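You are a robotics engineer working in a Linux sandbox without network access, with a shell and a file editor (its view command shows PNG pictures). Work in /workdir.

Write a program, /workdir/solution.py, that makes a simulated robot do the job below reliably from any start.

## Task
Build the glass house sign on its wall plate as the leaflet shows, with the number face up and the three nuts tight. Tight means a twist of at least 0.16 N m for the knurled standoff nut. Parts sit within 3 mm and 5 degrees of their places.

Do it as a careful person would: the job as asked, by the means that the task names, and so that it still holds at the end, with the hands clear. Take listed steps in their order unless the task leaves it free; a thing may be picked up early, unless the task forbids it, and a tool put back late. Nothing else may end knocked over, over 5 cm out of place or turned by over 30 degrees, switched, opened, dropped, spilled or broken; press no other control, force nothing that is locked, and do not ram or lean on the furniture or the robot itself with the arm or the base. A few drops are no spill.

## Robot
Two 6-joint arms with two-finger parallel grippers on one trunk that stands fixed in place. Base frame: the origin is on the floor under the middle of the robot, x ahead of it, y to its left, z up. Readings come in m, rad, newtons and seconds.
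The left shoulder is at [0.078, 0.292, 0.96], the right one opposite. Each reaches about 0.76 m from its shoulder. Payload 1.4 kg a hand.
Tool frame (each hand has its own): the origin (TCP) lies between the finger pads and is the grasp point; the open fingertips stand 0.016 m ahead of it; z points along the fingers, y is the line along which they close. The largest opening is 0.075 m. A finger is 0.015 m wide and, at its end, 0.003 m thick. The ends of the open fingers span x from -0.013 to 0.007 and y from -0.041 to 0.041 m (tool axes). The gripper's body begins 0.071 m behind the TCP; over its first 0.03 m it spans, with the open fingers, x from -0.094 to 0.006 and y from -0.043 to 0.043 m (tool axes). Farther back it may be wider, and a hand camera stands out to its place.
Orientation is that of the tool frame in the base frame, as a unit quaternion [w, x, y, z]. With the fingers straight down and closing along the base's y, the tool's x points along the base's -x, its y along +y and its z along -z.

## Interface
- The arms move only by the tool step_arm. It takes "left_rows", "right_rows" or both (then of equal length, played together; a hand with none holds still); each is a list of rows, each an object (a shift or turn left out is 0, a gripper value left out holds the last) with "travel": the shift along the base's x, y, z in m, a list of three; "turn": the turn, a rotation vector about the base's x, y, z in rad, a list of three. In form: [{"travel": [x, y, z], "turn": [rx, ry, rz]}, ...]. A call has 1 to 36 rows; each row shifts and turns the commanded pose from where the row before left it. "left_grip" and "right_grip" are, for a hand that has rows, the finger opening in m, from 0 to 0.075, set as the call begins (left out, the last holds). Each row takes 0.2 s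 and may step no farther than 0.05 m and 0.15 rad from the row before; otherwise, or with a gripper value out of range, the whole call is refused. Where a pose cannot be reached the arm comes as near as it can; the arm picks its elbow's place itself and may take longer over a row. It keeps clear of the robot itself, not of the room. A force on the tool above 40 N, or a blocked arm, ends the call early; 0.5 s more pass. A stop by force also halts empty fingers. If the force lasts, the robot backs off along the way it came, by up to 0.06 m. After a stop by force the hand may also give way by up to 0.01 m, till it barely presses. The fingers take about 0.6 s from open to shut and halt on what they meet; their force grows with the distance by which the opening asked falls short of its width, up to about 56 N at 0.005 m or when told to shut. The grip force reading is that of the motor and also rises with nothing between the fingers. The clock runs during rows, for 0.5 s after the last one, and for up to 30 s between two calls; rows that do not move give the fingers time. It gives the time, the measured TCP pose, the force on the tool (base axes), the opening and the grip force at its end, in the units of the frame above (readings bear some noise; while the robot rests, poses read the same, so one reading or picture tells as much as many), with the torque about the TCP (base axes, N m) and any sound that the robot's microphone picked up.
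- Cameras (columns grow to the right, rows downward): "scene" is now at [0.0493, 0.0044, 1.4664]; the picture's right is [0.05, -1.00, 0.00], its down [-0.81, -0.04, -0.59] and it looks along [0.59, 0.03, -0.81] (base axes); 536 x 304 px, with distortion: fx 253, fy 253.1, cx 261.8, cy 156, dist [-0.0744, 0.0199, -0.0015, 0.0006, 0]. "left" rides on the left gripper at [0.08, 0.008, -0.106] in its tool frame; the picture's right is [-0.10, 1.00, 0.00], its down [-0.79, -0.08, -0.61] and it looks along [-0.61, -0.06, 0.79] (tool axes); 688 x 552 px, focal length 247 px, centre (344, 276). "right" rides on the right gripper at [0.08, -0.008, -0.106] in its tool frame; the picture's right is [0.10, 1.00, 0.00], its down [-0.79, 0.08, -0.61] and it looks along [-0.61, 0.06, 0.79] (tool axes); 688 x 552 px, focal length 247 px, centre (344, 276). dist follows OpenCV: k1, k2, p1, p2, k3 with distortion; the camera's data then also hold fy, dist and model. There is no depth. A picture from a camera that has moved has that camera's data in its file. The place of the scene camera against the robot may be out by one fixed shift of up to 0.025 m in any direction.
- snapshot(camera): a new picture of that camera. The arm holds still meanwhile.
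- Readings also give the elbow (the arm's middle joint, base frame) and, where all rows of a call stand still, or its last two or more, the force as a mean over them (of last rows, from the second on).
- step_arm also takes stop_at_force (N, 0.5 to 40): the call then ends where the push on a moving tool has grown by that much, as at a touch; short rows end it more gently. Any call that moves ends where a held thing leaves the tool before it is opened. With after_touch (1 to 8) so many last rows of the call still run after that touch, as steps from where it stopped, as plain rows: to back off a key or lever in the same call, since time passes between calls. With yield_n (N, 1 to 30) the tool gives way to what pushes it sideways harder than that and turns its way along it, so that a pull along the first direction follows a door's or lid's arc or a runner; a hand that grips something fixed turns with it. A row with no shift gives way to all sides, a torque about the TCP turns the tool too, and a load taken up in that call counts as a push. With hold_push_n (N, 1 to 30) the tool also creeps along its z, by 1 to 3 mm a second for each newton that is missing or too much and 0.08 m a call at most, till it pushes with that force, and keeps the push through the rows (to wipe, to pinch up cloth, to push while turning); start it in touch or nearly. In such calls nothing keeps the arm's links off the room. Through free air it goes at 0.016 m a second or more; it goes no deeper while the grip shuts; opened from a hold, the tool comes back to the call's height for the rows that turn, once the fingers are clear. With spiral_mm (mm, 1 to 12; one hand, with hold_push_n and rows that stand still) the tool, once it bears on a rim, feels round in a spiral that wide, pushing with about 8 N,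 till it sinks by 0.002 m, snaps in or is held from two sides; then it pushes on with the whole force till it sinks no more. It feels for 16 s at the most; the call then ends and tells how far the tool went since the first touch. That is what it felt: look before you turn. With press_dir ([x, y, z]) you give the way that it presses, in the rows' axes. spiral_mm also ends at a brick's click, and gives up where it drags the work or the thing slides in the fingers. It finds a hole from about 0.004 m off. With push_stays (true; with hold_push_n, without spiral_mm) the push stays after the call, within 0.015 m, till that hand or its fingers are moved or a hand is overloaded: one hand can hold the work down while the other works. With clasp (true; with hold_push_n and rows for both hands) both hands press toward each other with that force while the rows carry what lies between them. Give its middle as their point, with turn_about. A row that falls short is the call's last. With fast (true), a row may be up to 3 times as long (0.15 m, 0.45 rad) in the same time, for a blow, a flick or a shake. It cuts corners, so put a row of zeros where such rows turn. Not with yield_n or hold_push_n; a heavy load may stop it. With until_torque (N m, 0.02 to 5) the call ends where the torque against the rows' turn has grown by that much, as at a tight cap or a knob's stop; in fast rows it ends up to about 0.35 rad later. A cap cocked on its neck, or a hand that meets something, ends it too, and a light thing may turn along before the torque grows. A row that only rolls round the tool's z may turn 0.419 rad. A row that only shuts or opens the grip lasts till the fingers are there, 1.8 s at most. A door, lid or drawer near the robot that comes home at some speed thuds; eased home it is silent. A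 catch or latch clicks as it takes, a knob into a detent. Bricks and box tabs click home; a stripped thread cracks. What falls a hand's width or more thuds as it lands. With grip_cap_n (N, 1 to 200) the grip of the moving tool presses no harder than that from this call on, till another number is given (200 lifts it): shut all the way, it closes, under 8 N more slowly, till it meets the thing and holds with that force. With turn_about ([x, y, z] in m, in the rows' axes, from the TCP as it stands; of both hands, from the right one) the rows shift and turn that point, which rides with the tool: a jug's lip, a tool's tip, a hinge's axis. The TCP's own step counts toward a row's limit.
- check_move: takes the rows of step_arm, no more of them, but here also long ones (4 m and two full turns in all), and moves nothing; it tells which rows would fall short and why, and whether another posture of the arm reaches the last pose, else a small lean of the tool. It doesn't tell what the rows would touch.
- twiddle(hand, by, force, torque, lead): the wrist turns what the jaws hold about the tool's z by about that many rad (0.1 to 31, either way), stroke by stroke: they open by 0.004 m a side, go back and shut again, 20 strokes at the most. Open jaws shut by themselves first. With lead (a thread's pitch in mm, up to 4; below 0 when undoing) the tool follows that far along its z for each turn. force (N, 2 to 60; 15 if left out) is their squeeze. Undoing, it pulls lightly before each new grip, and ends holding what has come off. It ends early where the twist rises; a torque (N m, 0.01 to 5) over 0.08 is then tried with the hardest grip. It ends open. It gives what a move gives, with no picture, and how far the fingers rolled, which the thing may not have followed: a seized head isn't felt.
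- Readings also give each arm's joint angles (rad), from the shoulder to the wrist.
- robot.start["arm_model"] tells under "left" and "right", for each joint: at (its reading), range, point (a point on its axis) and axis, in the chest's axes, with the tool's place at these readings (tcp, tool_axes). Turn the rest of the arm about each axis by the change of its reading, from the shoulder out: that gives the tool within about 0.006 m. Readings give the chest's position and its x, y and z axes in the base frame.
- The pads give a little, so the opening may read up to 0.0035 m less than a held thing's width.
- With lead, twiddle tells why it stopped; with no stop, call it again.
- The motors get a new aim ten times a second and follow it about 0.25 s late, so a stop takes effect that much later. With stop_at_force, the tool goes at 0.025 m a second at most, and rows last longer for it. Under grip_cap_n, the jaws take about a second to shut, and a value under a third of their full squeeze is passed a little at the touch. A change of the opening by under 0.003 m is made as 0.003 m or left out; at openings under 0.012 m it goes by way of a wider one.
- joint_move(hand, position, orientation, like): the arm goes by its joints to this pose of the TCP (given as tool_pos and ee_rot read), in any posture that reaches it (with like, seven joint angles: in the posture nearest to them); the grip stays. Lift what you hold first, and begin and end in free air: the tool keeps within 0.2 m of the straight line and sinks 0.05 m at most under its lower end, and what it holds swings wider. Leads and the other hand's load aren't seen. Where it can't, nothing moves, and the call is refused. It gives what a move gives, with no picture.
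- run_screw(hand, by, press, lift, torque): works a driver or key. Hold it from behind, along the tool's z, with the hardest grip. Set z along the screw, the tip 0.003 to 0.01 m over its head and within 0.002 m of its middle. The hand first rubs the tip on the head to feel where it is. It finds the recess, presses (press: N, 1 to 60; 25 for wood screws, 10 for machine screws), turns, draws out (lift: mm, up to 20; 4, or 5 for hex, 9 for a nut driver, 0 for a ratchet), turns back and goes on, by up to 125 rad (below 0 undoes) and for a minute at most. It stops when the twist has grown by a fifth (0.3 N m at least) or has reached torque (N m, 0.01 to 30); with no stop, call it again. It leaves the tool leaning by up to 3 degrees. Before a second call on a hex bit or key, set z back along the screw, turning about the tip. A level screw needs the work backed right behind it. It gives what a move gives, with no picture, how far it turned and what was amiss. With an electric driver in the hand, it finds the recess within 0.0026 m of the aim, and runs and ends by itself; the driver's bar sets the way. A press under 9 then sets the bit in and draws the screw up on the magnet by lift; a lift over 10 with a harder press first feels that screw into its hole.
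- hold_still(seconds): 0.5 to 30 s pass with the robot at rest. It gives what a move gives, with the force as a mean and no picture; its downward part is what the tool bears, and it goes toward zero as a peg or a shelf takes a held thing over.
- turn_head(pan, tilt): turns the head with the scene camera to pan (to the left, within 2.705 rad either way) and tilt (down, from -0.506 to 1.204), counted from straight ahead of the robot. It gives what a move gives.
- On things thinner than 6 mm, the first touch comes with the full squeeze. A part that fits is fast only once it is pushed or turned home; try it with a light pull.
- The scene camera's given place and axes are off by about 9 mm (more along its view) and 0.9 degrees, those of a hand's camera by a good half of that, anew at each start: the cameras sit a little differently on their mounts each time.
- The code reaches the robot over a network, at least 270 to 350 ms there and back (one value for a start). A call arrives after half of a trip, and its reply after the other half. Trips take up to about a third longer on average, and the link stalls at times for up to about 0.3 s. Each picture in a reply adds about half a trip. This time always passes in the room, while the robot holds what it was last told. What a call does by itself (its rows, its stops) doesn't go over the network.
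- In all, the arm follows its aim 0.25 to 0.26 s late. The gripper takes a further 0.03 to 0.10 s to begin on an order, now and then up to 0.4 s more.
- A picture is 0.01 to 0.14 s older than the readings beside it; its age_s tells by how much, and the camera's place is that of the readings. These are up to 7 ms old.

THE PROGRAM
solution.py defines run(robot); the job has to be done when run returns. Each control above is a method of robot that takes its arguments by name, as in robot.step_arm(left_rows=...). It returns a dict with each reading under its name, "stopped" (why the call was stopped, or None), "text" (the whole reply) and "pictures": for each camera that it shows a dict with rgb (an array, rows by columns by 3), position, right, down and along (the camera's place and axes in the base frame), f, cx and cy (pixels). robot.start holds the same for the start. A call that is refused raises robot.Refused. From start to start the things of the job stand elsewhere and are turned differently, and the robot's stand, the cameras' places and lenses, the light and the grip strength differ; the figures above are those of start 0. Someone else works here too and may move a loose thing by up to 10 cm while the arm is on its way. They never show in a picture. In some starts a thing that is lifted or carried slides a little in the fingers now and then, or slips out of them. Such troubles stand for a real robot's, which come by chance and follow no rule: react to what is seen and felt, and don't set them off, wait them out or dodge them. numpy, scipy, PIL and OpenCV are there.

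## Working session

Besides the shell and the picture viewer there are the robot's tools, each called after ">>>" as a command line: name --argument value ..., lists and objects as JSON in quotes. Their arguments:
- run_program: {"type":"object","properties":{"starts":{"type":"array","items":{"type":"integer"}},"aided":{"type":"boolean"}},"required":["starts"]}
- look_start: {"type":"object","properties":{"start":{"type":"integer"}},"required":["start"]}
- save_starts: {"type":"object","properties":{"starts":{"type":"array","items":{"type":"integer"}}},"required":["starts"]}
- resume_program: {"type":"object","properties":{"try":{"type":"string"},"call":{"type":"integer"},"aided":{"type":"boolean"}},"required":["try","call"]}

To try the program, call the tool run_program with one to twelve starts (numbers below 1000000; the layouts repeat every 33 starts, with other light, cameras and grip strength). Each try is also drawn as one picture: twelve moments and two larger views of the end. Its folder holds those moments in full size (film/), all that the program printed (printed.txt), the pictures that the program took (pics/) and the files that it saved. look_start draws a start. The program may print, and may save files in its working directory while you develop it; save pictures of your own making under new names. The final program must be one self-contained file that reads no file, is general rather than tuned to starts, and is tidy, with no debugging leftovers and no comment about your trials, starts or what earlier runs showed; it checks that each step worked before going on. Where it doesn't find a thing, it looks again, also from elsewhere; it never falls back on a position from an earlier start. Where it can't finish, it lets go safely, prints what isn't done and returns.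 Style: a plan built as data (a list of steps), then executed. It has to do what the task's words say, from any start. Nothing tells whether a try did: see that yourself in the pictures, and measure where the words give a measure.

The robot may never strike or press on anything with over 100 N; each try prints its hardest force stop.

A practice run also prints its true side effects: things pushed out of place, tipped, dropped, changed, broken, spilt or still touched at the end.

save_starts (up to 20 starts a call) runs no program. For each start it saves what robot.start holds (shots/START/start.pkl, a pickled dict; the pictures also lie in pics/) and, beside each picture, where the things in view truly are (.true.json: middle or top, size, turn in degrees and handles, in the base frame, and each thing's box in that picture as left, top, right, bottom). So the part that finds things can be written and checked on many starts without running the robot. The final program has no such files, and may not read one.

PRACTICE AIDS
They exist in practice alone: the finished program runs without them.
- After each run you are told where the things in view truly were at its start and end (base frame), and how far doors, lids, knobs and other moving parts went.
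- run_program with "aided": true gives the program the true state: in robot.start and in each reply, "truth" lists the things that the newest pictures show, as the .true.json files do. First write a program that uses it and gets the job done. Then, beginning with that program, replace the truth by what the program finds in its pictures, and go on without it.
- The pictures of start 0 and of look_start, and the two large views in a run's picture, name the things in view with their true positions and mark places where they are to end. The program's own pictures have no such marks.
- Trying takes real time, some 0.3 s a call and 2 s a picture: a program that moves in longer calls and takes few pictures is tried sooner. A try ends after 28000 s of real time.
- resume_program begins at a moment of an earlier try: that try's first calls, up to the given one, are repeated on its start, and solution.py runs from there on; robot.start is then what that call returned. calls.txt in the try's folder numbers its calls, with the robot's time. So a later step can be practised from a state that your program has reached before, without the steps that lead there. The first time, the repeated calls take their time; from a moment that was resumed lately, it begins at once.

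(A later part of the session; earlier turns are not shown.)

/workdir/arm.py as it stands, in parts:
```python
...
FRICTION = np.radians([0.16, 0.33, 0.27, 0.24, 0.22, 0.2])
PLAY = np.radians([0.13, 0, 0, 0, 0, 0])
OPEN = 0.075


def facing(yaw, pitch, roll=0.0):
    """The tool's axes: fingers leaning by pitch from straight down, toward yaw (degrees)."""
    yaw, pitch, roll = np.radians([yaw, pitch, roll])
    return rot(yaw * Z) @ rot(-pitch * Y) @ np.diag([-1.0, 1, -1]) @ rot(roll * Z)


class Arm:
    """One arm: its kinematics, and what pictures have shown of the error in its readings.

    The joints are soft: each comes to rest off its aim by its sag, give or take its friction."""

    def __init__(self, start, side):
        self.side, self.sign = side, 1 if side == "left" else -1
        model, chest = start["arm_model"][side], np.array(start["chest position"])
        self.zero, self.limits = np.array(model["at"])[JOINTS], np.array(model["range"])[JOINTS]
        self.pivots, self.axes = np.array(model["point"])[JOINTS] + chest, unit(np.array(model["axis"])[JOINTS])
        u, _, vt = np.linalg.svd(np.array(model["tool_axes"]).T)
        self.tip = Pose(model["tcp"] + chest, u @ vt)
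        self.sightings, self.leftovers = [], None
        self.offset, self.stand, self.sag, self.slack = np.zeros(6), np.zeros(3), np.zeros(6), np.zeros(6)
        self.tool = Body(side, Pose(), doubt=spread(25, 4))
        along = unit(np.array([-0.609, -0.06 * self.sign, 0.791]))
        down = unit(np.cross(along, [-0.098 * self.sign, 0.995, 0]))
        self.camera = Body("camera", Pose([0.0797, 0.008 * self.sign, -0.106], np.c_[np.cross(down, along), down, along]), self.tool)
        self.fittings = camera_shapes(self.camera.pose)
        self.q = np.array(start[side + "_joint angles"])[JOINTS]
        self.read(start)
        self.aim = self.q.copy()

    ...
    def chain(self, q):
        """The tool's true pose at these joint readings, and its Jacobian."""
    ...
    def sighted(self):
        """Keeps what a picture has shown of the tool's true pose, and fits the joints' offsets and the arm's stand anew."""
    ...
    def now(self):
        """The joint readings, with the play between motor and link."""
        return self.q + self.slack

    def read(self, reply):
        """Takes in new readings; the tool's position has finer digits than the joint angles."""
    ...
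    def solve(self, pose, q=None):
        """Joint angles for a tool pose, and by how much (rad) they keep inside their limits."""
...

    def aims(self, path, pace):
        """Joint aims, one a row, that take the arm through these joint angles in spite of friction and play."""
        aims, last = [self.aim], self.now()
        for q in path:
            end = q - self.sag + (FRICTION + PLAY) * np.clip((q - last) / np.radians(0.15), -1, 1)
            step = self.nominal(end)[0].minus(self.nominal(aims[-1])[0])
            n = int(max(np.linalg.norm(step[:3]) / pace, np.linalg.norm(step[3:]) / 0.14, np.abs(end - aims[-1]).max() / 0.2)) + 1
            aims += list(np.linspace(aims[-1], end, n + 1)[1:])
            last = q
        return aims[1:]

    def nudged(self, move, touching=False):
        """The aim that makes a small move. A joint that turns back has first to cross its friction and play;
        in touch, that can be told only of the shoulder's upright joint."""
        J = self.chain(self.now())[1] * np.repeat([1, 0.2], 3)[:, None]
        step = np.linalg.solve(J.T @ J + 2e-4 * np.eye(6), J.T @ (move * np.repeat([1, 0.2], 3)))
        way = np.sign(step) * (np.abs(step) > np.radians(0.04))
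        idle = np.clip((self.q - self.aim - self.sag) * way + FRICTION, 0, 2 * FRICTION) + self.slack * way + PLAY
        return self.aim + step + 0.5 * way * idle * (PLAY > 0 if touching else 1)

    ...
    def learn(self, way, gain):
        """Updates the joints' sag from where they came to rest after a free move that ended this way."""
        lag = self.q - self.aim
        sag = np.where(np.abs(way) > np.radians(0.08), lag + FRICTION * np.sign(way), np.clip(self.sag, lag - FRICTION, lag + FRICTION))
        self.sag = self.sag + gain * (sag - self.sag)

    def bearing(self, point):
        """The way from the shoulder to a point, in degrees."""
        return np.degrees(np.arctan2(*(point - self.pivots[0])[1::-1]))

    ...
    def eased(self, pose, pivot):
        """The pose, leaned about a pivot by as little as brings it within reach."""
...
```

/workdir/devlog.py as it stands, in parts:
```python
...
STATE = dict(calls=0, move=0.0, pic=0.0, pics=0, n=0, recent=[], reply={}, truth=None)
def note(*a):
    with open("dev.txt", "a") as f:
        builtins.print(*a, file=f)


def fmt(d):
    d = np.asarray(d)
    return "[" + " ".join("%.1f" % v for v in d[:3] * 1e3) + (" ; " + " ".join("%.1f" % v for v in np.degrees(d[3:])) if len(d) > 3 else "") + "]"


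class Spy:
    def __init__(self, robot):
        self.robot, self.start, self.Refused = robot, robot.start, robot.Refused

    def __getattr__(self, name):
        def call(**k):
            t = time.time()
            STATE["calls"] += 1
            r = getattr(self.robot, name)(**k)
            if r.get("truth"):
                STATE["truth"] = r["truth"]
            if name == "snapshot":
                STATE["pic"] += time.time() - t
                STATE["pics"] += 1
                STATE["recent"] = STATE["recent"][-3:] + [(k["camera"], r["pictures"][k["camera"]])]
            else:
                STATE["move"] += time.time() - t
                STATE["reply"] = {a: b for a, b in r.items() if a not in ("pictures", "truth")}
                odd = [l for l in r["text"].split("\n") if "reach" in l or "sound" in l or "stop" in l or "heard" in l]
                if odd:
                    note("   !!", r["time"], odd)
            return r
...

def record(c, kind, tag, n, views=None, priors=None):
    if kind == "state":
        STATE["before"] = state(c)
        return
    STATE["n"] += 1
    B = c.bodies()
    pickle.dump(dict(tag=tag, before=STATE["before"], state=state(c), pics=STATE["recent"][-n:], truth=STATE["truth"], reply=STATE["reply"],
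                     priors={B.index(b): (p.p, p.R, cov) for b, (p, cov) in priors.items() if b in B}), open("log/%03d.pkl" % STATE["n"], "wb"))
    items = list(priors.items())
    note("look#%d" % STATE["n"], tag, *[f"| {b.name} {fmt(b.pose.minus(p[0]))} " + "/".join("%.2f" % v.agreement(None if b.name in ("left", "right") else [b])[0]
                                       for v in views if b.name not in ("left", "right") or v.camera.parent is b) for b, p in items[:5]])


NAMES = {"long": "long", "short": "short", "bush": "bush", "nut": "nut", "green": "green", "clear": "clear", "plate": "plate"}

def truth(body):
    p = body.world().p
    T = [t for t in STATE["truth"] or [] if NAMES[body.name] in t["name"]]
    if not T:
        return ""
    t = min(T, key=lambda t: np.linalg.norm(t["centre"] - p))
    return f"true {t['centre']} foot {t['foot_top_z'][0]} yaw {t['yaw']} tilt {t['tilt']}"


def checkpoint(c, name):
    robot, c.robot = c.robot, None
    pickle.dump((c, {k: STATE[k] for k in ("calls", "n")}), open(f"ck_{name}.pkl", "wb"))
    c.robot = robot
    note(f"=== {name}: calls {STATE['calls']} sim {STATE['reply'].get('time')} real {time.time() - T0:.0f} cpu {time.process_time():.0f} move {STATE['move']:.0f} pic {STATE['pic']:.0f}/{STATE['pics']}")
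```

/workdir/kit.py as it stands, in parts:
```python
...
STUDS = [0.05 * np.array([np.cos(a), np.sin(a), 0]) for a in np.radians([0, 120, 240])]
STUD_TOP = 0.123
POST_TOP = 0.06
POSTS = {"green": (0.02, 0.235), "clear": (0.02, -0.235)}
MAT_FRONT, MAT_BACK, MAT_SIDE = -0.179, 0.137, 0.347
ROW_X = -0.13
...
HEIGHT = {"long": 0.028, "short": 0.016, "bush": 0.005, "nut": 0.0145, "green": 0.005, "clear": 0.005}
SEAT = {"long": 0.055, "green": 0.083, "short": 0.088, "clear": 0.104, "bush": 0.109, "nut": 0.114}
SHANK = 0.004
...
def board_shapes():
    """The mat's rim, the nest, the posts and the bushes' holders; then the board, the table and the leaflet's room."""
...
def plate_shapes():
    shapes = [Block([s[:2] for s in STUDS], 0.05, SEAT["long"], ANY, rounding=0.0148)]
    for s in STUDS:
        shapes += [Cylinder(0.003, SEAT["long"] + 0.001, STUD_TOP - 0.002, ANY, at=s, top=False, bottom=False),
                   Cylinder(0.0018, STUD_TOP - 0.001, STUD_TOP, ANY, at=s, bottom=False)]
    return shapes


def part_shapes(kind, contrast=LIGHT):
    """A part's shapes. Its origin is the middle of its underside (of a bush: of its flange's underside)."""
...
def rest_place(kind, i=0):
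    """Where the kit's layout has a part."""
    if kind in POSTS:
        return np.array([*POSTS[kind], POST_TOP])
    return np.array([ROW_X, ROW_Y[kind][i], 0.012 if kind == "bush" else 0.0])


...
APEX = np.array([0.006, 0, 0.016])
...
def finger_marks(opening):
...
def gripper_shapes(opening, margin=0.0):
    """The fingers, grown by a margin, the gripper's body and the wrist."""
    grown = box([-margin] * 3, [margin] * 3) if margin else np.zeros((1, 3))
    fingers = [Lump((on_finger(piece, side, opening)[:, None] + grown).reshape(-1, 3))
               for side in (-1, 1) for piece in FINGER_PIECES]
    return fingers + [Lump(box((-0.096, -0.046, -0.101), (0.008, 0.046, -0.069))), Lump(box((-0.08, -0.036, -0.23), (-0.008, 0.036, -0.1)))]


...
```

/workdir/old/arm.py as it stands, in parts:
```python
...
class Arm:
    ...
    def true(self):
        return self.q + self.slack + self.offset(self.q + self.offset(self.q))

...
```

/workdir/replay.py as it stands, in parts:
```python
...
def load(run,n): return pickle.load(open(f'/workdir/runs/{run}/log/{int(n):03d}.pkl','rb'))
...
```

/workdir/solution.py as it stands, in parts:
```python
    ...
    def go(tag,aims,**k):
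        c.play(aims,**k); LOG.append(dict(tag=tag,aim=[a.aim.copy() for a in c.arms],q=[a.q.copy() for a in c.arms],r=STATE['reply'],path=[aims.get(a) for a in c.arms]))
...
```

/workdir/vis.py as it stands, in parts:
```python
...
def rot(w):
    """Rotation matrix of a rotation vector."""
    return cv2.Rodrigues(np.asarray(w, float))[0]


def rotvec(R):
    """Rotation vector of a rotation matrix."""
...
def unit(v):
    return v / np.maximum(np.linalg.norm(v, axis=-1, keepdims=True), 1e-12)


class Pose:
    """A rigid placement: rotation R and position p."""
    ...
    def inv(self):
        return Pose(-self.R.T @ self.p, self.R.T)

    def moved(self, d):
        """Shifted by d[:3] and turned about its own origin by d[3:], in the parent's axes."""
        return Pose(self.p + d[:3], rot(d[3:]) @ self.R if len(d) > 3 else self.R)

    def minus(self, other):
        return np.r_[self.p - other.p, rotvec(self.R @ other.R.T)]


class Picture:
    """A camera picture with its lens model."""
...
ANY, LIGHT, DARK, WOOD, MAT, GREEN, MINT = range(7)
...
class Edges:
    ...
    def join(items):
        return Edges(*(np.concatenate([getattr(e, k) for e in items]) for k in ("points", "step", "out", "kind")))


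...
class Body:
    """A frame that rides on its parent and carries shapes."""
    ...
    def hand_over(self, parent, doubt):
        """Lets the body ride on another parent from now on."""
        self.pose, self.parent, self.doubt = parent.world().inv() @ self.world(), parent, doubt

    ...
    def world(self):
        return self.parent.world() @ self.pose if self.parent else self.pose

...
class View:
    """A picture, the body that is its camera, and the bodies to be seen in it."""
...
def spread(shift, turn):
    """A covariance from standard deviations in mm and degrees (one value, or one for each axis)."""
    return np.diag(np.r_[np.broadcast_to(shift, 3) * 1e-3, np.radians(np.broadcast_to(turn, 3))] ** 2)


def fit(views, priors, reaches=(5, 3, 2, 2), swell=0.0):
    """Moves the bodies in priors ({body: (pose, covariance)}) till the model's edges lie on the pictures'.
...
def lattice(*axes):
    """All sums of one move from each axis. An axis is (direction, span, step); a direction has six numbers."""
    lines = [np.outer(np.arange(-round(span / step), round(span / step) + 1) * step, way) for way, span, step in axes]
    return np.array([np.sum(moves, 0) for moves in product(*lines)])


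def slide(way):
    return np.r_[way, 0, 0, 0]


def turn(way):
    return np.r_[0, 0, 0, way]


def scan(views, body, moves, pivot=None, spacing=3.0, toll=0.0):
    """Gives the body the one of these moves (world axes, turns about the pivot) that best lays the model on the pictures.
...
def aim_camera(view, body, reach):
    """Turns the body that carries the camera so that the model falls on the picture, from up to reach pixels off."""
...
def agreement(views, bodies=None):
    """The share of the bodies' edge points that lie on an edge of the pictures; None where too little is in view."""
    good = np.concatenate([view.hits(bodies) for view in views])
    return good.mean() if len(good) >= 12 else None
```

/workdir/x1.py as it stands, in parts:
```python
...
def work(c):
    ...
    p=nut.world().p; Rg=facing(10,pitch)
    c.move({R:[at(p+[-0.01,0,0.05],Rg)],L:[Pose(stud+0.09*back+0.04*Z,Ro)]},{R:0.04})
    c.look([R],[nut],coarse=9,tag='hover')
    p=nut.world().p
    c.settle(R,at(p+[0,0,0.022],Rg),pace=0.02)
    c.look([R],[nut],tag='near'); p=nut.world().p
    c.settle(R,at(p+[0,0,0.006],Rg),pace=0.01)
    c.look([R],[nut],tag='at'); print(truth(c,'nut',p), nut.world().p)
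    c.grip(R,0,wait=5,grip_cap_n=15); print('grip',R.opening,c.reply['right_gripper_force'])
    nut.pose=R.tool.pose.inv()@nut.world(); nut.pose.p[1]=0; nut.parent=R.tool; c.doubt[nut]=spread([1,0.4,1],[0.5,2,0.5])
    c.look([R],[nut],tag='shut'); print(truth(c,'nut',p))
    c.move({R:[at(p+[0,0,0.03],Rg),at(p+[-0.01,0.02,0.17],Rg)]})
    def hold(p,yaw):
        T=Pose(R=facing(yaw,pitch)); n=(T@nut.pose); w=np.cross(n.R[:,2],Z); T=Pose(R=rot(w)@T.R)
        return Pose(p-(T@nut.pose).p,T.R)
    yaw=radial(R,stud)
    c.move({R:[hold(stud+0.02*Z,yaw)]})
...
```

```bash
cd /workdir && python - <<'EOF'
s=open('arm.py').read()
s=s.replace('''PLAY = np.radians([0.13, 0, 0, 0, 0, 0])
''','''PLAY = np.radians([0.13, 0, 0, 0, 0, 0])
STIFFNESS = np.array([80, 80, 80, 25, 15, 15])
''')
s=s.replace('''        self.offset, self.stand, self.sag, self.slack = np.zeros(6), np.zeros(3), np.zeros(6), np.zeros(6)
''','''        self.offset, self.stand, self.bias, self.slack = np.zeros(6), np.zeros(3), np.zeros(6), np.zeros(6)
        self.load = (0.0, np.zeros(3))
''')
s=s.replace('''    def aims(self, path, pace):''','''    def sag(self, q):
        """How far the joints settle off their aims, under the load (its weight, and its place in the tool's frame)."""
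        weight, place = self.load
        if not weight:
            return self.bias
        pose, J = self.chain(q)
        return self.bias + J.T @ np.r_[-weight * Z, np.cross(pose.R @ place, -weight * Z)] / STIFFNESS

    def aims(self, path, pace):''')
s=s.replace("end = q - self.sag + (FRICTION","end = q - self.sag(q) + (FRICTION")
s=s.replace("(self.q - self.aim - self.sag) * way","(self.q - self.aim - self.sag(self.q)) * way")
s=s.replace('''        lag = self.q - self.aim
        sag = np.where(np.abs(way) > np.radians(0.08), lag + FRICTION * np.sign(way), np.clip(self.sag, lag - FRICTION, lag + FRICTION))
        self.sag = self.sag + gain * (sag - self.sag)
''','''        lag = self.q - self.aim - self.sag(self.q)
        error = np.where(np.abs(way) > np.radians(0.08), lag + FRICTION * np.sign(way), lag - np.clip(lag, -FRICTION, FRICTION))
        self.bias = self.bias + gain * error
''')
open('arm.py','w').write(s)

s=open('kit.py').read()
s=s.replace('''SEAT = {"long": 0.055, "green": 0.083, "short": 0.088, "clear": 0.104, "bush": 0.109, "nut": 0.114}''',
'''SEAT = {"long": 0.0552, "green": 0.0834, "short": 0.0886, "clear": 0.1047, "bush": 0.1098, "nut": 0.1148}
WEIGHT = {"long": 0.15, "short": 0.1, "bush": 0.0, "nut": 0.15, "green": 1.75, "clear": 2.6}''')
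s=s.replace('''POST_TOP = 0.06
''','''POST_TOP = 0.06
PLATE_PLACE = (0.0008, 0.0002, 0.0004)
''')
open('kit.py','w').write(s)
EOF
cat > cell.py <<'EOF'
from arm import *
from devlog import *  # DEV

TRAVEL_HEIGHT = 0.147


class Trouble(Exception):
    """A step has not worked."""


def apex_at(point, R):
    """The tool pose that has the fingers' lowest corner at a point."""
    return Pose(point - R @ APEX, R)


def shifted(pose, by):
    return Pose(pose.p + by, pose.R)


def straight(a, b, step=0.012):
    """Poses on the straight way from a to b."""
    d = b.minus(a)
    n = int(max(np.linalg.norm(d[:3]) / step, np.linalg.norm(d[3:]) / 0.2)) + 1
    return [a.moved(d * (i + 1) / n) for i in range(n)]


def gap(solids, points):
    """How far the points keep from the convex solids."""
    return min((points @ s.planes[:, :3].T + s.planes[:, 3]).max(1).min() for s in solids)


def resting(shift, turn=0.02):
    """The doubt (mm, degrees) in the pose of a thing that lies flat on its support."""
    return spread([shift, shift, 0.02], [0.02, 0.02, turn])


class Cell:
    """The robot, its model of the work place, and the means to move and to look."""

    def __init__(self, robot):
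        self.robot = robot
        self.arms = [Arm(robot.start, side) for side in ("left", "right")]
        self.board = Body("board", Pose(), None, board_shapes())
        self.plate = Body("plate", Pose(PLATE_PLACE), self.board, plate_shapes(), resting(1, 0.7))
        self.parts = [Body(kind, Pose(rest_place(kind, i)), self.board, part_shapes(kind), resting(1.5, 1.5 if kind in POSTS else 0.02))
                      for kind in RADIUS for i in range(1 if kind in POSTS else 3)]

    def things(self):
        return [self.board, self.plate] + self.parts

    def bodies(self):
        return self.things() + [arm.tool for arm in self.arms]

    def other(self, arm):
        return self.arms[arm is self.arms[0]]

    def held(self, arm):
        return [part for part in self.parts if part.parent is arm.tool]

    def hand(self, arm, opening):
        return gripper_shapes(round(opening, 3)) + arm.fittings

    def cloud(self, arm):
        """Points on the hand and on what it holds, in the tool's frame."""
        return np.concatenate([s.cloud for s in self.hand(arm, 0.05)]
                              + [part.pose(s.cloud) for part in self.held(arm) for s in part.solids()])

    def clearance(self, arm, pose, opening, skip=()):
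        """How far the hand at this pose keeps from the things on the table."""
        solids = self.hand(arm, opening)
        corners, least, cloud = pose(np.concatenate([s.cloud for s in solids])), 1.0, []
        for body in self.things():
            if body not in skip and body.parent not in [a.tool for a in self.arms]:
                place = body.world()
                least = min(least, gap(body.solids(), place.inv()(corners)))
                cloud += [place(s.cloud) for s in body.solids()]
        return min(least, gap(solids, pose.inv()(np.concatenate(cloud))))

    def apart(self, poses):
        """How far the two hands at these poses keep from each other, with what they hold."""
        return min(gap(self.hand(arm, 0.05), (poses[arm].inv() @ poses[self.other(arm)])(self.cloud(self.other(arm)))) for arm in poses)

    def play(self, aims, grips=None, gain=0.0, wait=0, **options):
        """Sends joint aims to the arms. Tells whether they were played to their end."""
        rows = {arm: arm.rows(a) for arm, a in aims.items()}
        count = max(len(r) for r in rows.values()) + wait
        ways = {arm: a[-1] - ([arm.aim] + a)[-2] for arm, a in aims.items()}
        for first in range(0, count, 36):
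            call = dict(options)
            for arm in aims:
                call[arm.side + "_rows"] = (rows[arm] + [{}] * (count - len(rows[arm])))[first:first + 36]
                if grips and arm in grips:
                    call[arm.side + "_grip"] = grips[arm]
            reply = self.robot.step_arm(**call)
            for arm in self.arms:
                arm.read(reply)
            if reply["stopped"] or "out of reach" in reply["text"]:
                for arm in aims:
                    arm.aim = arm.q.copy()
                return False
        for arm in aims:
            arm.aim = aims[arm][-1]
            arm.learn(ways[arm], gain)
        return True

    def route(self, arm, poses):
        path, q = [], arm.now()
        for pose in poses:
            q, room = arm.solve(pose, q)
            if room < 0:
                note("unreachable", pose.p, q)  # DEV
                raise Trouble(f"the {arm.side} hand can't reach {np.round(pose.p, 2)}")
            path.append(q)
        return path

    def move(self, arm, poses, grip=None, pause=0, pace=0.02, **options):
        """Takes an arm through these tool poses, after a pause of so many rows in which the fingers may work."""
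        aims = [arm.aim] * pause + arm.aims(self.route(arm, poses), pace)
        return self.play({arm: aims}, None if grip is None else {arm: grip}, **options)

    def nudge(self, arm, move, touching=False):
        """Makes a small move of the tool from where it stands."""
        aim = arm.nudged(move, touching)
        rows = int(np.linalg.norm(move[:3]) / 0.0035) + 1
        return self.play({arm: list(np.linspace(arm.aim, aim, rows + 1)[1:])}, gain=0 if touching else 0.4)

    def settle(self, arm, pose, within, tries=6):
        """Nudges the tool to within so many m of a pose (along x, y and z), as far as the readings tell."""
        misses = []  # DEV
        for _ in range(tries):
            miss = pose.minus(arm.tool.pose)
            misses.append(fmt(miss[:3]))  # DEV
            if (np.abs(miss[:3]) < within).all() or not self.nudge(arm, miss * np.repeat([0.85, 0.4], 3)):
                break
        note("  settle", arm.side, *misses)  # DEV

    def grip(self, arm, opening, wait=2, **options):
        return self.play({arm: [arm.aim]}, {arm: opening}, wait=wait, **options)

    def raised(self, arm, q):
        """Joint angles near q at which the hand and its load pass over everything on the board."""
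        pose = arm.chain(q)[0]
        short = self.board.pose.p[2] + TRAVEL_HEIGHT + 0.004 * arm.load[0] - pose(self.cloud(arm))[:, 2].min()
        home = unit((arm.pivots[0] - pose.p) * [1, 1, 0])
        for back in np.arange(0, 0.1, 0.01) if short > 0 else ():
            higher, room = arm.solve(shifted(pose, short * Z + back * home), q)
            if room > 0.01:
                return higher
        return q

    def overhead(self, arm, goal):
        """Joint angles that lead straight up, across and straight down to a tool pose."""
        first, last = arm.now(), self.route(arm, [goal])[0]
        if np.abs(last - first).max() < 0.02:
            return [last]
        path = []
        for q in (first, last):
            low, high = arm.chain(q)[0], arm.chain(self.raised(arm, q))[0]
            path.append([q] + [arm.solve(pose, q)[0] for pose in straight(low, high, 0.04)])
        across = np.linspace(path[0][-1], path[1][-1], int(np.abs(path[0][-1] - path[1][-1]).max() / 0.35) + 2)[1:-1]
        path = path[0] + [self.raised(arm, q) for q in across] + path[1][::-1]
        return [q for q, before in zip(path[1:], path) if np.abs(q - before).max() > 1e-3]

    def travel(self, goals, grips=None, pace=0.042):
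        """Takes the hands over the work to these poses."""
        aims = {arm: arm.aims(self.overhead(arm, goal), pace) for arm, goal in goals.items()}
        if not self.play(aims, grips, gain=0.8, wait=1):
            raise Trouble("a hand was stopped on its way")

    def picture(self, camera):
        return Picture(self.robot.snapshot(camera=camera)["pictures"][camera])

    def locate(self, view, tool):
        """Fits a hand's pose to its picture, searching the wider the less is known of it."""
        pose, doubt = tool.pose, tool.doubt
        reach = min(36, 3000 * np.sqrt(np.diag(doubt)[:3].max()))
        trials = [(reach, 0 * X)] + [(max(reach, 24), reach / 1800 * way) for way in (0 * X, X, -X, Y, -Y, Z, -Z)]
        results = []
        for reach, shift in trials:
            tool.pose = shifted(pose, shift)
            if reach > 6:
                aim_camera(view, tool, reach)
            fit([view], {tool: (pose, doubt * (4 if results else 1))}, (9, 6, 4, 3) if reach > 12 else (5, 3))
            results.append((agreement([view]) or 0, tool.pose))
            if results[-1][0] > 0.5:
                break
        if len(results) > 1: note("  trials", *["%.2f" % r[0] for r in results])  # DEV
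        tool.pose = max(results[::-1], key=lambda result: result[0])[1]
        if len(results) > 1:
            tool.doubt = 4 * doubt

    def look(self, arms, seek=None, tag=""):
        """Takes pictures with these hands and fits their poses and those of the things in view.

        seek gives, for some bodies, the moves by which they may have left the model's place."""
        views = [View(self.picture(arm.side), arm.camera, self.bodies()) for arm in arms]
        record(self, "state", tag, len(arms))  # DEV
        expected = {arm.tool: arm.tool.pose for arm in arms}
        for arm, view in zip(arms, views):
            self.locate(view, arm.tool)
        for body, moves in (seek or {}).items():
            for some in moves:
                scan(views, body, some, toll=0.04)
        in_view = {view.bodies[i] for view in views for i in view.owner} | {self.plate}
        priors = {tool: (pose, tool.doubt) for tool, pose in expected.items()}
        priors.update({body: (body.pose, body.doubt) for body in self.things()[1:] if body in in_view or body in (seek or ())})
        cov = fit(views, priors, (4, 3, 2, 2), swell=0.5)
        record(self, "fitted", tag, len(arms), views, priors, seek)  # DEV
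        for body in priors:
            floor = spread(0.05, 0.01) if body in expected else spread(0.25, 0.25)
            body.doubt = cov[body] + np.minimum(floor, np.diag(np.maximum(np.diag(body.doubt - cov[body]), 0)))
        for arm, view in zip(arms, views):
            if (agreement([view]) or 0) < 0.25:
                arm.tool.pose = expected[arm.tool]
                raise Trouble(f"the {arm.side} camera doesn't make out the board")
            arm.sighted()
        return views
EOF
cat > job.py <<'EOF'
from cell import *

# How high over a part's origin the fingers' lowest corner takes it, and how far its foot reaches under that origin.
GRIP_HEIGHT = {"long": 0.013, "short": 0.006, "bush": -0.0005, "nut": 0.006}
FOOT = {"long": 0, "short": 0, "bush": SHANK, "nut": 0, "green": 0, "clear": 0}
# Heights at which a part may be let go on its stud, the best first.
RELEASE = {"long": (0.063, 0.073, 0.088), "short": (0.094, 0.104), "bush": (0.115,), "nut": (0.1205,)}
WIDE = 0.04
DISC_GAP = 0.02


class Job(Cell):
    """The steps of the assembly."""

    def park(self, arm):
        return Pose([0.33, 0.37 * arm.sign, self.board.pose.p[2] + 0.24], facing(0, 35))

    def stud(self, i, height):
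        return self.plate.world()(STUDS[i] + height * Z)

    def calibrate(self):
        """Finds where each hand camera sits on its gripper, from the outline of the fingers against the wall."""
        self.travel({arm: Pose([0.48, 0.3 * arm.sign, 1.05], facing(0, 80)) for arm in self.arms})
        views = {arm: [] for arm in self.arms}
        for opening in (OPEN, 0.045, 0.018):
            if opening < OPEN:
                self.play({arm: [arm.aim] for arm in self.arms}, {arm: opening for arm in self.arms}, wait=2)
            for arm in self.arms:
                fingers = Body("fingers", Pose(), arm.tool, finger_marks(arm.opening))
                views[arm].append(View(self.picture(arm.side), arm.camera, [fingers]))
        for arm in self.arms:
            nominal = arm.camera.pose
            fit(views[arm], {arm.camera: (nominal, spread(4, 0.01))}, (16, 12, 8, 5, 4))
            fit(views[arm], {arm.camera: (nominal, spread(2, 0.2))}, (3, 2, 2, 1.5))
            note("mount", arm.side, fmt(arm.camera.pose.minus(nominal)), round(agreement(views[arm]), 2))  # DEV

    def find_board(self):
        """Finds the board in the head camera's picture."""
        picture = Picture(self.robot.start["pictures"]["scene"])
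        view = View(picture, Body("head", picture.given), self.things())
        found = []
        for x, y in product((0.45, 0.57, 0.69), (-0.12, 0, 0.12)):
            self.board.pose = Pose([x, y, MAT_TOP])
            scan([view], self.board, lattice((slide(X), 0.06, 0.006), (slide(Y), 0.06, 0.006), (slide(Z), 0.03, 0.015),
                                             (turn(Z), 0.02, 0.02)), spacing=7)
            fit([view], {self.board: (self.board.pose, spread(15, 1.5))}, (4, 3, 2))
            found.append((agreement([view]) or 0, self.board.pose))
        share, pose = max(found, key=lambda item: item[0])
        self.board.pose = Pose([*pose.p[:2], MAT_TOP], rot(rotvec(pose.R) * Z))
        note("board", pose.p, np.degrees(rotvec(pose.R)), sorted(round(f[0], 2) for f in found))  # DEV

    def survey(self):
        """Looks over the board with both hands from two places, which shows the arms' errors and where the parts are."""
        for back, aside, pitch in ((0.2, 0.18, 35), (0.06, 0.13, 55)):
            self.travel({arm: apex_at(self.board.pose([-back, aside * arm.sign, 0.19]), facing(-15 * arm.sign, pitch)) for arm in self.arms},
                        {arm: OPEN for arm in self.arms})
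            self.look(self.arms, tag="survey")

    def watch_pose(self, worker, poses, target, height):
        """A pose from which the other hand's camera sees the target from the side while the worker is at these poses."""
        arm = self.other(worker)
        ahead = np.degrees(np.arctan2(*(target - (poses[0] @ worker.camera.pose).p)[1::-1]))
        choices = [(abs(angle - 85) / 25 + (distance - 0.22) / 0.05 + abs(skew) / 25 + (pitch - 45) / 30, angle, distance, skew, pitch)
                   for angle in (115, 100, 85, 70, 55, 40) for distance in (0.22, 0.25, 0.29, 0.34)
                   for skew in (-15, 0, 15, 30) for pitch in (45, 55, 65)]
        for _, angle, distance, skew, pitch in sorted(choices):
            way = ahead - arm.sign * angle
            R = facing(way + arm.sign * skew, pitch)
            eye = target - distance * rot(np.radians(way) * Z) @ X + (height + 0.0015 * (45 - pitch) * (height < 0.08)) * Z
            pose = Pose(eye - R @ arm.camera.pose.p, R)
            sight = (pose @ arm.camera.pose).inv()(target)
            if (-0.75 < sight[1] / sight[2] < -0.1 and min(self.apart({arm: pose, worker: p}) for p in poses) > 0.03
                    and arm.room([pose]) > 0.06 and self.clearance(arm, pose, OPEN) > 0.015):
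                note("  watch", arm.side, angle, distance, skew, pitch)  # DEV
                return pose
        raise Trouble(f"the {arm.side} hand finds no place to watch from")

    def best_yaw(self, arm, points, pitch, opening, skip, spare):
        """The yaw nearest to the arm's own way at which the fingers get to all these points with room to spare."""
        for aside in (0, 10, -10, 20, -20, 30, -30, 45, -45):
            yaw = arm.bearing(points[0]) - arm.sign * aside
            poses = [apex_at(point, facing(yaw, pitch)) for point in points]
            if arm.room(poses, spare) > spare and self.clearance(arm, poses[-1], opening, skip) > 0.004:
                return yaw
        return None

    def plan_grasp(self, part, stud):
        """Chooses the hand, its lean, its yaw at the part and at the stud, and the height at which it lets go."""
        kind = part.name
        source = part.world().p + GRIP_HEIGHT[kind] * Z
        choices = [(pitch + 100 * np.linalg.norm((source - arm.pivots[0])[:2]) + 1000 * release, arm.side, pitch, release)
                   for arm in self.arms for pitch in (45, 50, 54, 57, 60, 62) for release in RELEASE[kind]]
        for spare in (0.07, 0.02, -0.05):
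            for _, side, pitch, release in sorted(choices):
                arm = self.arms[side == "right"]
                at_stud = [self.stud(stud, height + GRIP_HEIGHT[kind]) for height in (STUD_TOP + 0.02, release)]
                take = self.best_yaw(arm, [source + 0.05 * Z, source], pitch, WIDE, [part], 0.05)
                put = None if take is None else self.best_yaw(arm, at_stud, pitch, 0.032, [part], spare)
                if put is not None:
                    return arm, pitch, take, put, release
        raise Trouble(f"no hand can take the {kind} to its stud")

    def pick(self, arm, part, R):
        """Takes a small part."""
        kind, other = part.name, self.other(arm)
        near = {part: [lattice((slide(X), 0.012, 0.001), (slide(Y), 0.012, 0.001))]}
        self.travel({arm: apex_at(part.world()([-0.01, 0, 0.06]), R), other: self.park(other)}, {arm: WIDE})
        for height in (GRIP_HEIGHT[kind] + 0.006, None):
            if (agreement(self.look([arm], near if height else None, tag="hover" if height else "grasp"), [part]) or 0) < 0.5:
                raise Trouble(f"the {kind} is not where it was")
            if height:
                way = [apex_at(part.world().p + h * Z, R) for h in (0.04, 0.02, height)]
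                self.move(arm, way, gain=0.7)
        goal = apex_at(part.world().p + GRIP_HEIGHT[kind] * Z, R)
        self.settle(arm, goal, np.array([0.0015, 0.0015, 0.001 if kind == "bush" else 0.0017]))
        self.grip(arm, 0, wait=4, grip_cap_n=12)
        note("  grasp miss", fmt(arm.tool.pose(APEX) - goal(APEX)), truth(self, part), "opening", arm.opening, STATE["reply"][arm.side + "_gripper_force"])  # DEV
        part.hand_over(arm.tool, spread([1, 0.3, 1], [0.4, 1.5, 0.4]))
        part.pose.p[1] = 0
        part.shapes = part_shapes(kind, ANY)
        self.check_hold(arm, part)

    def check_hold(self, arm, part):
        width = HEIGHT[part.name] if part.name in POSTS else 2 * RADIUS[part.name]
        if not -0.0036 < arm.opening - width < 0.002:
            raise Trouble(f"the {part.name} is not in the fingers")

    def watch(self, arm, part, wide=False, tag=""):
        """Looks with both hands at a held part, which may have slid in the fingers."""
        self.check_hold(arm, part)
        x, y, z = arm.tool.pose.R.T
        if part.name in POSTS:
            moves = [lattice((slide(x), 0.015, 0.0015), (slide(z), 0.015, 0.0015), (turn(x), 0.04, 0.02), (turn(z), 0.04, 0.02)),
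                     lattice((turn(y), 0.2, 0.01))]
            drift = spread([0.7, 0.2, 0.7], [0.4, 0.7, 0.4])
        else:
            moves = [lattice((slide(x), 0.008, 0.001), (slide(z), 0.008, 0.001), (turn(y), 0.28, 0.07))]
            drift = spread([0.4, 0.05, 0.4], [0.1, 1, 0.1])
        part.doubt = part.doubt + drift
        return self.look([arm, self.other(arm)], {part: moves}, tag=tag)

    def feed(self, arm, part, over, holes, sunk):
        """Steers a held part down over the studs' tips with a light touch, till it has sunk so far over them.

        over gives the tool's pose for a height of the part; holes are pairs of a point on the part and its stud."""
        top, pressed = STUD_TOP + FOOT[part.name], 0.0
        for tries in range(16):
            views = self.watch(arm, part, tag="feed")
            place = self.plate.world().inv() @ part.world()
            misses = np.array([place(point) - STUDS[stud] - top * Z for point, stud in holes])
            off, above = np.linalg.norm(misses[:, :2], axis=1).max(), misses[:, 2].min()
            note("  feed", *map(fmt, misses), "pressed %.1f" % (pressed * 1e3), "seen %.2f" % (agreement(views, [part]) or 0), truth(self, part))  # DEV
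            if misses[:, 2].max() < -sunk and off < 0.004:
                return True
            move = over(place.p[2]).minus(arm.tool.pose) * np.repeat([0.85, 0.6], 3)
            if pressed > 0.0075 or (above < 0.001 and off > 0.004):
                return False
            if pressed > 0.0015 and above < 0.001:
                drop = 0.0008
                move = np.r_[move[:2] + 0.0007 * rot(2.4 * tries * Z)[:2, 0], 0, 0, 0, move[5]]
            elif off < (0.001 if len(holes) == 1 else 0.0014) or tries > 6:
                drop = max(above, 0) + sunk + 0.001
            else:
                drop = min(above - 0.003, 0.003) if above > 0.001 else -0.003
            before = part.world().p[2]
            if not self.nudge(arm, move - slide(drop * Z), touching=above - drop < 0.001):
                return False
            pressed = max(0.0, pressed + drop - (before - part.world().p[2])) if above - drop < 0.001 else 0.0
        return False

    def thread(self, arm, part, over, holes, sunk):
        """Gets a held part over the studs' tips, lifting it to begin again where it stays on top of them."""
        top = STUD_TOP + FOOT[part.name]
        self.watch(arm, part, tag="over")
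        for attempt in range(4):
            self.move(arm, straight(arm.tool.pose, over(top + 0.006)), gain=0 if attempt else 0.7)
            if self.feed(arm, part, over, holes, sunk):
                return
            self.move(arm, straight(arm.tool.pose, shifted(arm.tool.pose, 0.015 * Z)), gain=0.7)
            self.plate.doubt = self.plate.doubt + resting(0.5, 0.5)
            self.watch(arm, part, tag="again")
        raise Trouble(f"the {part.name} doesn't go over the stud")

    def slip_on(self, kind, stud):
        """Puts a barrel, a bush or a nut on a stud."""
        part = min((p for p in self.parts if p.name == kind and p.parent is self.board), key=lambda p: abs(p.pose.p[1]))
        arm, pitch, take, put, release = self.plan_grasp(part, stud)
        note("plan", kind, stud, arm.side, pitch, round(take), round(put), release)  # DEV
        other, R = self.other(arm), facing(put, pitch)
        self.pick(arm, part, facing(take, pitch))

        def over(height):
            upright = rot(np.cross(R @ part.pose.R[:, 2], Z)) @ R
            return arm.eased(Pose(self.stud(stud, height) - upright @ part.pose.p, upright), self.stud(stud, height))

        top = STUD_TOP + FOOT[kind]
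        watch = self.watch_pose(arm, [over(top + 0.02), over(top - 0.02)], self.stud(stud, STUD_TOP), 0.045)
        self.travel({arm: over(top + 0.018), other: watch}, {other: OPEN})
        self.thread(arm, part, over, [(0 * X, stud)], 0.0014 if kind == "nut" else 0.0025)
        if kind == "nut":
            self.move(arm, self.swing(arm.tool.pose, stud, -20))
        else:
            self.move(arm, straight(arm.tool.pose, over(release), 0.008))
            note("  low", fmt(self.plate.world().inv()(part.world().p) - STUDS[stud]))  # DEV
        part.hand_over(self.plate, resting(0.6))
        part.pose, part.stud = Pose(STUDS[stud] + (STUD_TOP - 0.0025 if kind == "nut" else SEAT[kind]) * Z), stud
        self.move(arm, straight(arm.tool.pose, shifted(arm.tool.pose, 0.025 * Z)), grip=0.032, pause=3)
        self.plate.doubt = self.plate.doubt + resting(0.5, 0.5)
        part.doubt = part.doubt + spread([0, 0, 1], 0)
        views = self.look([arm, other], {part: [lattice((slide(Z), 0.006, 0.001))]}, tag="done")
        note("  done", fmt(part.pose.p - STUDS[stud]), agreement(views, [part]), truth(self, part), truth(self, self.plate), fmt(self.plate.pose.minus(Pose())))  # DEV
        if kind != "nut":
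            if abs(part.pose.p[2] - SEAT[kind]) > 0.002 or (agreement(views, [part]) or 0) < 0.4:
                raise Trouble(f"the {kind} is not seated")
            part.pose.p[2], part.doubt = SEAT[kind], resting(0.5)

    def swing(self, pose, stud, angle):
        """Tool poses on the way round a stud."""
        axis, n = self.stud(stud, STUD_TOP), int(abs(angle) / 7.5) + 1
        return [Pose(axis, rot(np.radians(angle) * (i + 1) / n * Z)) @ Pose(-axis) @ pose for i in range(n)]

    def plan_disc(self, disc):
        """Chooses a hand and a hold on the disc's rim that serve both at the post and over the studs.

        Returns the hand, and the tool's pose in the disc's frame on the rim and just outside it."""
        kind = disc.name
        source, goal = disc.world(), self.plate.world() @ Pose(SEAT[kind] * Z)
        choices = []
        for arm in self.arms:
            own = (arm.bearing(source.p) + arm.bearing(goal.p)) / 2
            cross = source.p[1] * arm.sign < self.board.pose.p[1] * arm.sign
            choices += [(abs(yaw - own) / 30 + abs(aside) / 25 + 2 * cross, arm.side, yaw, aside, roll)
                        for yaw in range(-80, 81, 5) for aside in (0, 20, -20, 40, -40, 60, -60, 80, -80, 100, -100) for roll in (-90, 90)]
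        best, most = None, -0.1
        for _, side, yaw, aside, roll in sorted(choices):
            arm, R = self.arms[side == "right"], facing(yaw, 90, roll)
            inward = rot(np.radians(yaw + aside) * Z) @ X
            hold = Pose(HEIGHT[kind] / 2 * Z - (RADIUS[kind] - 0.014) * inward - R @ [-0.003, 0, 0.008], R)
            clear = shifted(hold, -0.036 * inward)
            room = arm.room([goal @ hold, goal @ clear, shifted(goal @ hold, 0.06 * Z), source @ clear, source @ hold], most)
            if (room > most and self.clearance(arm, goal @ hold, 0.016, [disc]) > 0.004
                    and self.clearance(arm, source @ hold, DISC_GAP, [disc]) > 0.005
                    and self.clearance(arm, source @ clear, DISC_GAP) > 0.005):
                best, most = (arm, hold, clear), room + 0.01
                chosen = (side, yaw, aside, roll, round(room, 2))  # DEV
                if room > 0.07:
                    break
        if best is None:
            raise Trouble(f"no hand can take the {kind} disc to the studs")
        note("plan", kind, *chosen)  # DEV
        return best

    def lay_disc(self, kind):
        """Takes a disc by its rim and lowers it over the three studs."""
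        disc = next(p for p in self.parts if p.name == kind)
        arm, hold, clear = self.plan_disc(disc)
        other = self.other(arm)

        def report(what):  # DEV
            note("  " + what, fmt((self.plate.world().inv() @ disc.world()).minus(Pose())), truth(self, disc), "bias", np.degrees(arm.bias).round(2), "tau", (arm.sag(arm.q) - arm.bias) * STIFFNESS, "plate", fmt(self.plate.pose.minus(Pose())))  # DEV

        def over(height):
            place = self.plate.world() @ Pose(height * Z)
            return arm.eased(place @ disc.pose.inv(), place.p)

        self.travel({arm: shifted(disc.world() @ clear, 0.04 * Z), other: self.park(other)}, {arm: DISC_GAP})
        self.look([arm], tag="disc hover")
        self.move(arm, straight(arm.tool.pose, disc.world() @ clear), gain=0.7)
        self.look([arm], tag="disc near")
        self.settle(arm, disc.world() @ clear, 0.0025)
        self.move(arm, straight(arm.tool.pose, disc.world() @ hold), gain=0.5)
        self.look([arm], tag="disc at")
        self.settle(arm, disc.world() @ hold, np.array([0.002, 0.002, 0.001]))
        report("at")  # DEV
        self.grip(arm, 0, wait=3, grip_cap_n=200)
        disc.hand_over(arm.tool, spread([1, 0.7, 1], [1.5, 0.7, 1.5]))
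        self.check_hold(arm, disc)
        arm.load = (WEIGHT[kind], disc.pose.p)
        self.move(arm, straight(arm.tool.pose, arm.eased(shifted(arm.tool.pose, 0.04 * Z), disc.world().p)), gain=0.9, wait=1)
        self.look([arm], tag="disc up")
        report("up")  # DEV
        watch = self.watch_pose(arm, [over(STUD_TOP + 0.03), over(SEAT[kind])], self.plate.world()(STUD_TOP * Z), 0.12)
        self.travel({arm: over(STUD_TOP + 0.03), other: watch}, {other: OPEN}, pace=0.025)
        report("over")  # DEV
        self.thread(arm, disc, over, [(s, i) for i, s in enumerate(STUDS)], 0.003)
        self.move(arm, straight(arm.tool.pose, over(SEAT[kind] + 0.006), 0.006))
        for _ in range(7):
            self.watch(arm, disc, tag="disc low")
            report("low")  # DEV
            place = self.plate.world().inv() @ disc.world()
            misses = place(STUDS) - STUDS - SEAT[kind] * Z
            off = np.linalg.norm(misses[:, :2], axis=1).max()
            if off < (0.0007 if kind == "clear" else 0.0012) and misses[:, 2].min() < 0.002:
                break
            self.nudge(arm, over(max(place.p[2] - 0.003, SEAT[kind] + 0.0012)).minus(arm.tool.pose) * np.repeat([0.8, 0.5], 3))
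        arm.load = (0.0, disc.pose.p)
        self.move(arm, [over(SEAT[kind] + 0.001)], pace=0.005)
        self.watch(arm, disc, tag="disc down")
        report("down")  # DEV
        away = arm.tool.pose.R @ hold.R.T @ (clear.p - hold.p)
        level = arm.tool.pose
        disc.hand_over(self.plate, resting(1, 1))
        disc.pose = Pose([*disc.pose.p[:2], SEAT[kind]], rot(rotvec(disc.pose.R) * Z))
        self.grip(arm, 0.017)
        note("  sprang", fmt(arm.tool.pose.minus(level)))  # DEV
        self.settle(arm, level, np.array([0.004, 0.004, 0.002]))
        self.move(arm, straight(arm.tool.pose, shifted(level, away), 0.006), gain=0.5)
        note("  out", fmt(arm.tool.pose.minus(shifted(level, away))))  # DEV
        views = self.look([arm, other], {disc: [lattice((slide(X), 0.004, 0.001), (slide(Y), 0.004, 0.001), (turn(Z), 0.06, 0.02))]}, tag="disc done")
        report("done")  # DEV
        if (agreement(views, [disc]) or 0) < 0.4:
            raise Trouble(f"the {kind} disc is not seated")
EOF
python - <<'EOF'
s=open('/workdir/kit.py').read()
s=s.replace("STUD_TOP = 0.123\n","MAT_TOP = 0.76\nSTUD_TOP = 0.123\n")
open('/workdir/kit.py','w').write(s)
s=open('/workdir/devlog.py').read()
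s=s.replace('''odd = [l for l in r["text"].split("\\n") if "reach" in l or "sound" in l or "stop" in l or "heard" in l]''','''odd = [l for l in r["text"].split("\\n") if ("reach" in l or "sound" in l or "stop" in l or "heard" in l or "left the" in l) and "so far" not in l]''')
s=s.replace("def record(c, kind, tag, n, views=None, priors=None):","def record(c, kind, tag, n, views=None, priors=None, seek=None):")
a=s.index('    items = list(priors.items())'); b=s.index('NAMES =')
s=s[:a]+'''    from vis import agreement, Pose
    out = []
    for k, b in enumerate(B):
        if b in priors and (b.name in ("left", "right") or b in (seek or ())):
            was = Pose(*STATE["before"][0][k][1:3])
            tool = b.name in ("left", "right")
            out.append(f"| {b.name} {fmt(b.pose.minus(was))} " + "/".join("%.2f" % (agreement([v], None if tool else [b]) or -1) for v in views if not tool or v.camera.parent is b))
    note("look#%d" % STATE["n"], tag, *out)


'''+s[b:]
a=s.index('def truth(body)'); b=s.index('def checkpoint')
s=s[:a]+'''def truth(c, body):
    """True place relative to the true board, mm."""
    if not STATE["truth"] or STATE.get("C") is None:
        return ""
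    p = c.board.pose.inv()(body.world().p)
    T = [t for t in STATE["truth"] if NAMES[body.name] in t["name"]]
    if not T:
        return ""
    t = min(T, key=lambda t: np.linalg.norm(t["centre"] - STATE["C"] - p))
    return f"true {np.round((t['centre'] - STATE['C']) * 1e3).astype(int)} y{t['yaw']:.0f} t{t['tilt']}"


'''+s[b:]
s=s.replace('''        self.robot, self.start, self.Refused = robot, robot.start, robot.Refused
''','''        self.robot, self.start, self.Refused = robot, robot.start, robot.Refused
        for t in robot.start.get("truth") or []:
            if "board" in t["name"]:
                STATE["C"] = np.array([t["centre"][0] + 0.02, t["centre"][1], 0.76])
''')
s=s.replace('for k in ("calls", "n")}','for k in ("calls", "n", "C") if k in STATE}')
open('/workdir/devlog.py','w').write(s)
EOF
cat > q4.py <<'EOF'
from job import *
import job,json,sys
out=[]
job.note=lambda *a: out.append(a)
class R: pass
for s in range(37):
    r=R(); r.start=pickle.load(open(f'shots/{s}/start.pkl','rb')); c=Job(r)
    T=sum([json.load(open(f'shots/{s}/pics/000_{k}.true.json'))['things'] for k in('scene','left','right')],[])
    C=np.array([t for t in T if 'green' in t['name']][0]['centre'])-[0.02,0.235,0.062]; C[2]=0.76
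    t=time.time(); c.find_board(); print(s,C[:2],fmt(out[-1][1]-C),out[-1][2].round(1),out[-1][3][-4:],round(time.time()-t,1))
EOF
export OMP_NUM_THREADS=1; python q4.py
```

```text
0 [0.6 0. ] [-12.4 -13.9 -13.9] [-0.4  0.4 -0.7] [0.23, 0.32, 0.38, 0.84] 2.4
1 [0.5 0. ] [-5.0 -4.6 -1.2] [ 0.3  1.3 -0.3] [0.34, 0.34, 0.49, 0.62] 2.1
2 [0.55 0.  ] [0.7 -1.9 -25.0] [ 0.2  0.4 -0.1] [0.31, 0.38, 0.48, 0.73] 2.1
3 [ 0.6 -0.1] [11.0 6.8 7.5] [ 0.5  0.2 -0.1] [0.37, 0.37, 0.89, 0.9] 2.6
4 [ 0.65 -0.05] [-16.1 -20.1 -30.5] [-0.5  1.4 -0.1] [0.77, 0.77, 0.77, 0.77] 2.4
5 [ 0.65 -0.05] [24.4 -20.9 -11.8] [-0.4  0.1 -0.2] [0.47, 0.49, 0.91, 0.92] 2.4
6 [0.6 0.1] [-30.0 12.1 6.7] [ 0.8  0.3 -0.6] [0.28, 0.34, 0.35, 0.89] 2.2
7 [0.55 0.05] [-15.3 -13.5 11.9] [-0.7  0.2 -0.8] [0.33, 0.4, 0.54, 0.82] 2.5
8 [0.6  0.05] [9.6 -5.1 -23.3] [ 0.3  0.6 -0.1] [0.87, 0.87, 0.88, 0.88] 2.3
9 [0.55 0.05] [15.3 -15.0 -21.0] [-0.4 -0.2 -0.7] [0.32, 0.34, 0.35, 0.77] 2.7
10 [0.55 0.  ] [-16.2 8.5 -5.5] [ 0.6 -0.1  0.2] [0.34, 0.37, 0.64, 0.91] 2.6
11 [0.55 0.05] [8.6 -21.7 -20.5] [-0.1  0.3  0. ] [0.36, 0.38, 0.41, 0.84] 2.3
12 [0.55 0.  ] [19.9 -6.9 -15.5] [-0.7  0.   0.8] [0.24, 0.29, 0.36, 0.76] 2.7
13 [0.6 0. ] [-12.0 -23.2 2.8] [-0.3  0.4  0.3] [0.32, 0.4, 0.57, 0.88] 2.3
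14 [0.6 0. ] [-16.7 -21.0 -21.6] [-0.2  0.8 -0. ] [0.22, 0.34, 0.36, 0.8] 2.1
15 [0.6 0. ] [5.1 -3.4 8.6] [-0.1  0.3  0.4] [0.31, 0.33, 0.89, 0.9] 2.7
16 [0.6  0.05] [9.7 -11.4 -21.4] [ 0.4  0.6 -0. ] [0.37, 0.38, 0.86, 0.86] 2.4
17 [ 0.6  -0.05] [-0.8 12.3 -11.7] [-0.6  1.3  0.7] [0.3, 0.34, 0.87, 0.91] 2.7
18 [0.6 0. ] [-10.2 -5.4 7.9] [0.3 0.7 0.7] [0.32, 0.38, 0.65, 0.87] 2.7
19 [0.5 0. ] [-2.4 15.9 -0.6] [ 1.1  1.  -0.4] [0.32, 0.32, 0.6, 0.6] 2.5
20 [ 0.6  -0.05] [-9.4 -0.1 -23.9] [ 0.1  0.6 -0.1] [0.19, 0.33, 0.83, 0.84] 3.0
21 [0.6 0. ] [-1.6 9.1 -19.2] [ 0.1  0.7 -0.5] [0.2, 0.36, 0.38, 0.78] 2.7
22 [0.5 0. ] [3.5 -21.8 8.7] [ 0.2 -0.3 -0.3] [0.37, 0.37, 0.74, 0.74] 3.0
23 [ 0.6 -0.1] [-16.8 -14.6 -3.9] [0.1 1.3 0.5] [0.2, 0.28, 0.33, 0.88] 2.8
24 [ 0.6  -0.05] [22.0 22.9 0.1] [-0.1 -0.4  0.5] [0.35, 0.4, 0.86, 0.87] 2.7
25 [0.6 0. ] [15.7 13.4 12.4] [-0.4 -0.   1. ] [0.36, 0.38, 0.87, 0.87] 2.4
26 [0.5 0.1] [-1.9 6.6 -3.1] [-0.6 -0.1  0.3] [0.35, 0.39, 0.86, 0.86] 2.8
27 [0.5 0. ] [6.8 2.7 9.5] [-0.7 -0.4  0.1] [0.36, 0.36, 0.63, 0.63] 2.6
28 [0.65 0.  ] [-23.6 3.9 -5.7] [0.1 1.  0.6] [0.38, 0.38, 0.89, 0.9] 2.6
29 [0.6 0. ] [0.0 -23.7 -10.7] [-0.8  0.3 -0. ] [0.31, 0.34, 0.73, 0.79] 2.7
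30 [ 0.6 -0.1] [8.3 -2.1 5.9] [0.6 0.4 0.1] [0.34, 0.36, 0.88, 0.89] 2.9
31 [0.65 0.1 ] [-14.7 15.3 -15.4] [-0.1  1.1  1. ] [0.33, 0.36, 0.79, 0.79] 2.3
32 [0.55 0.05] [2.3 25.1 2.9] [ 0.1 -0.1  0.6] [0.3, 0.35, 0.37, 0.92] 2.7
33 [0.6 0. ] [3.5 -9.3 -16.1] [-0.2 -0.   0.2] [0.33, 0.34, 0.71, 0.76] 2.6
34 [0.5 0. ] [12.4 -10.4 -19.2] [-0.5  0.7 -0.3] [0.37, 0.37, 0.64, 0.64] 2.5
35 [0.55 0.  ] [24.5 -12.1 -2.6] [-1.   0.4 -0.7] [0.25, 0.36, 0.37, 0.88] 2.1
36 [ 0.6 -0.1] [12.0 0.4 -12.2] [0.4 0.6 1. ] [0.38, 0.38, 0.85, 0.85] 2.2
```

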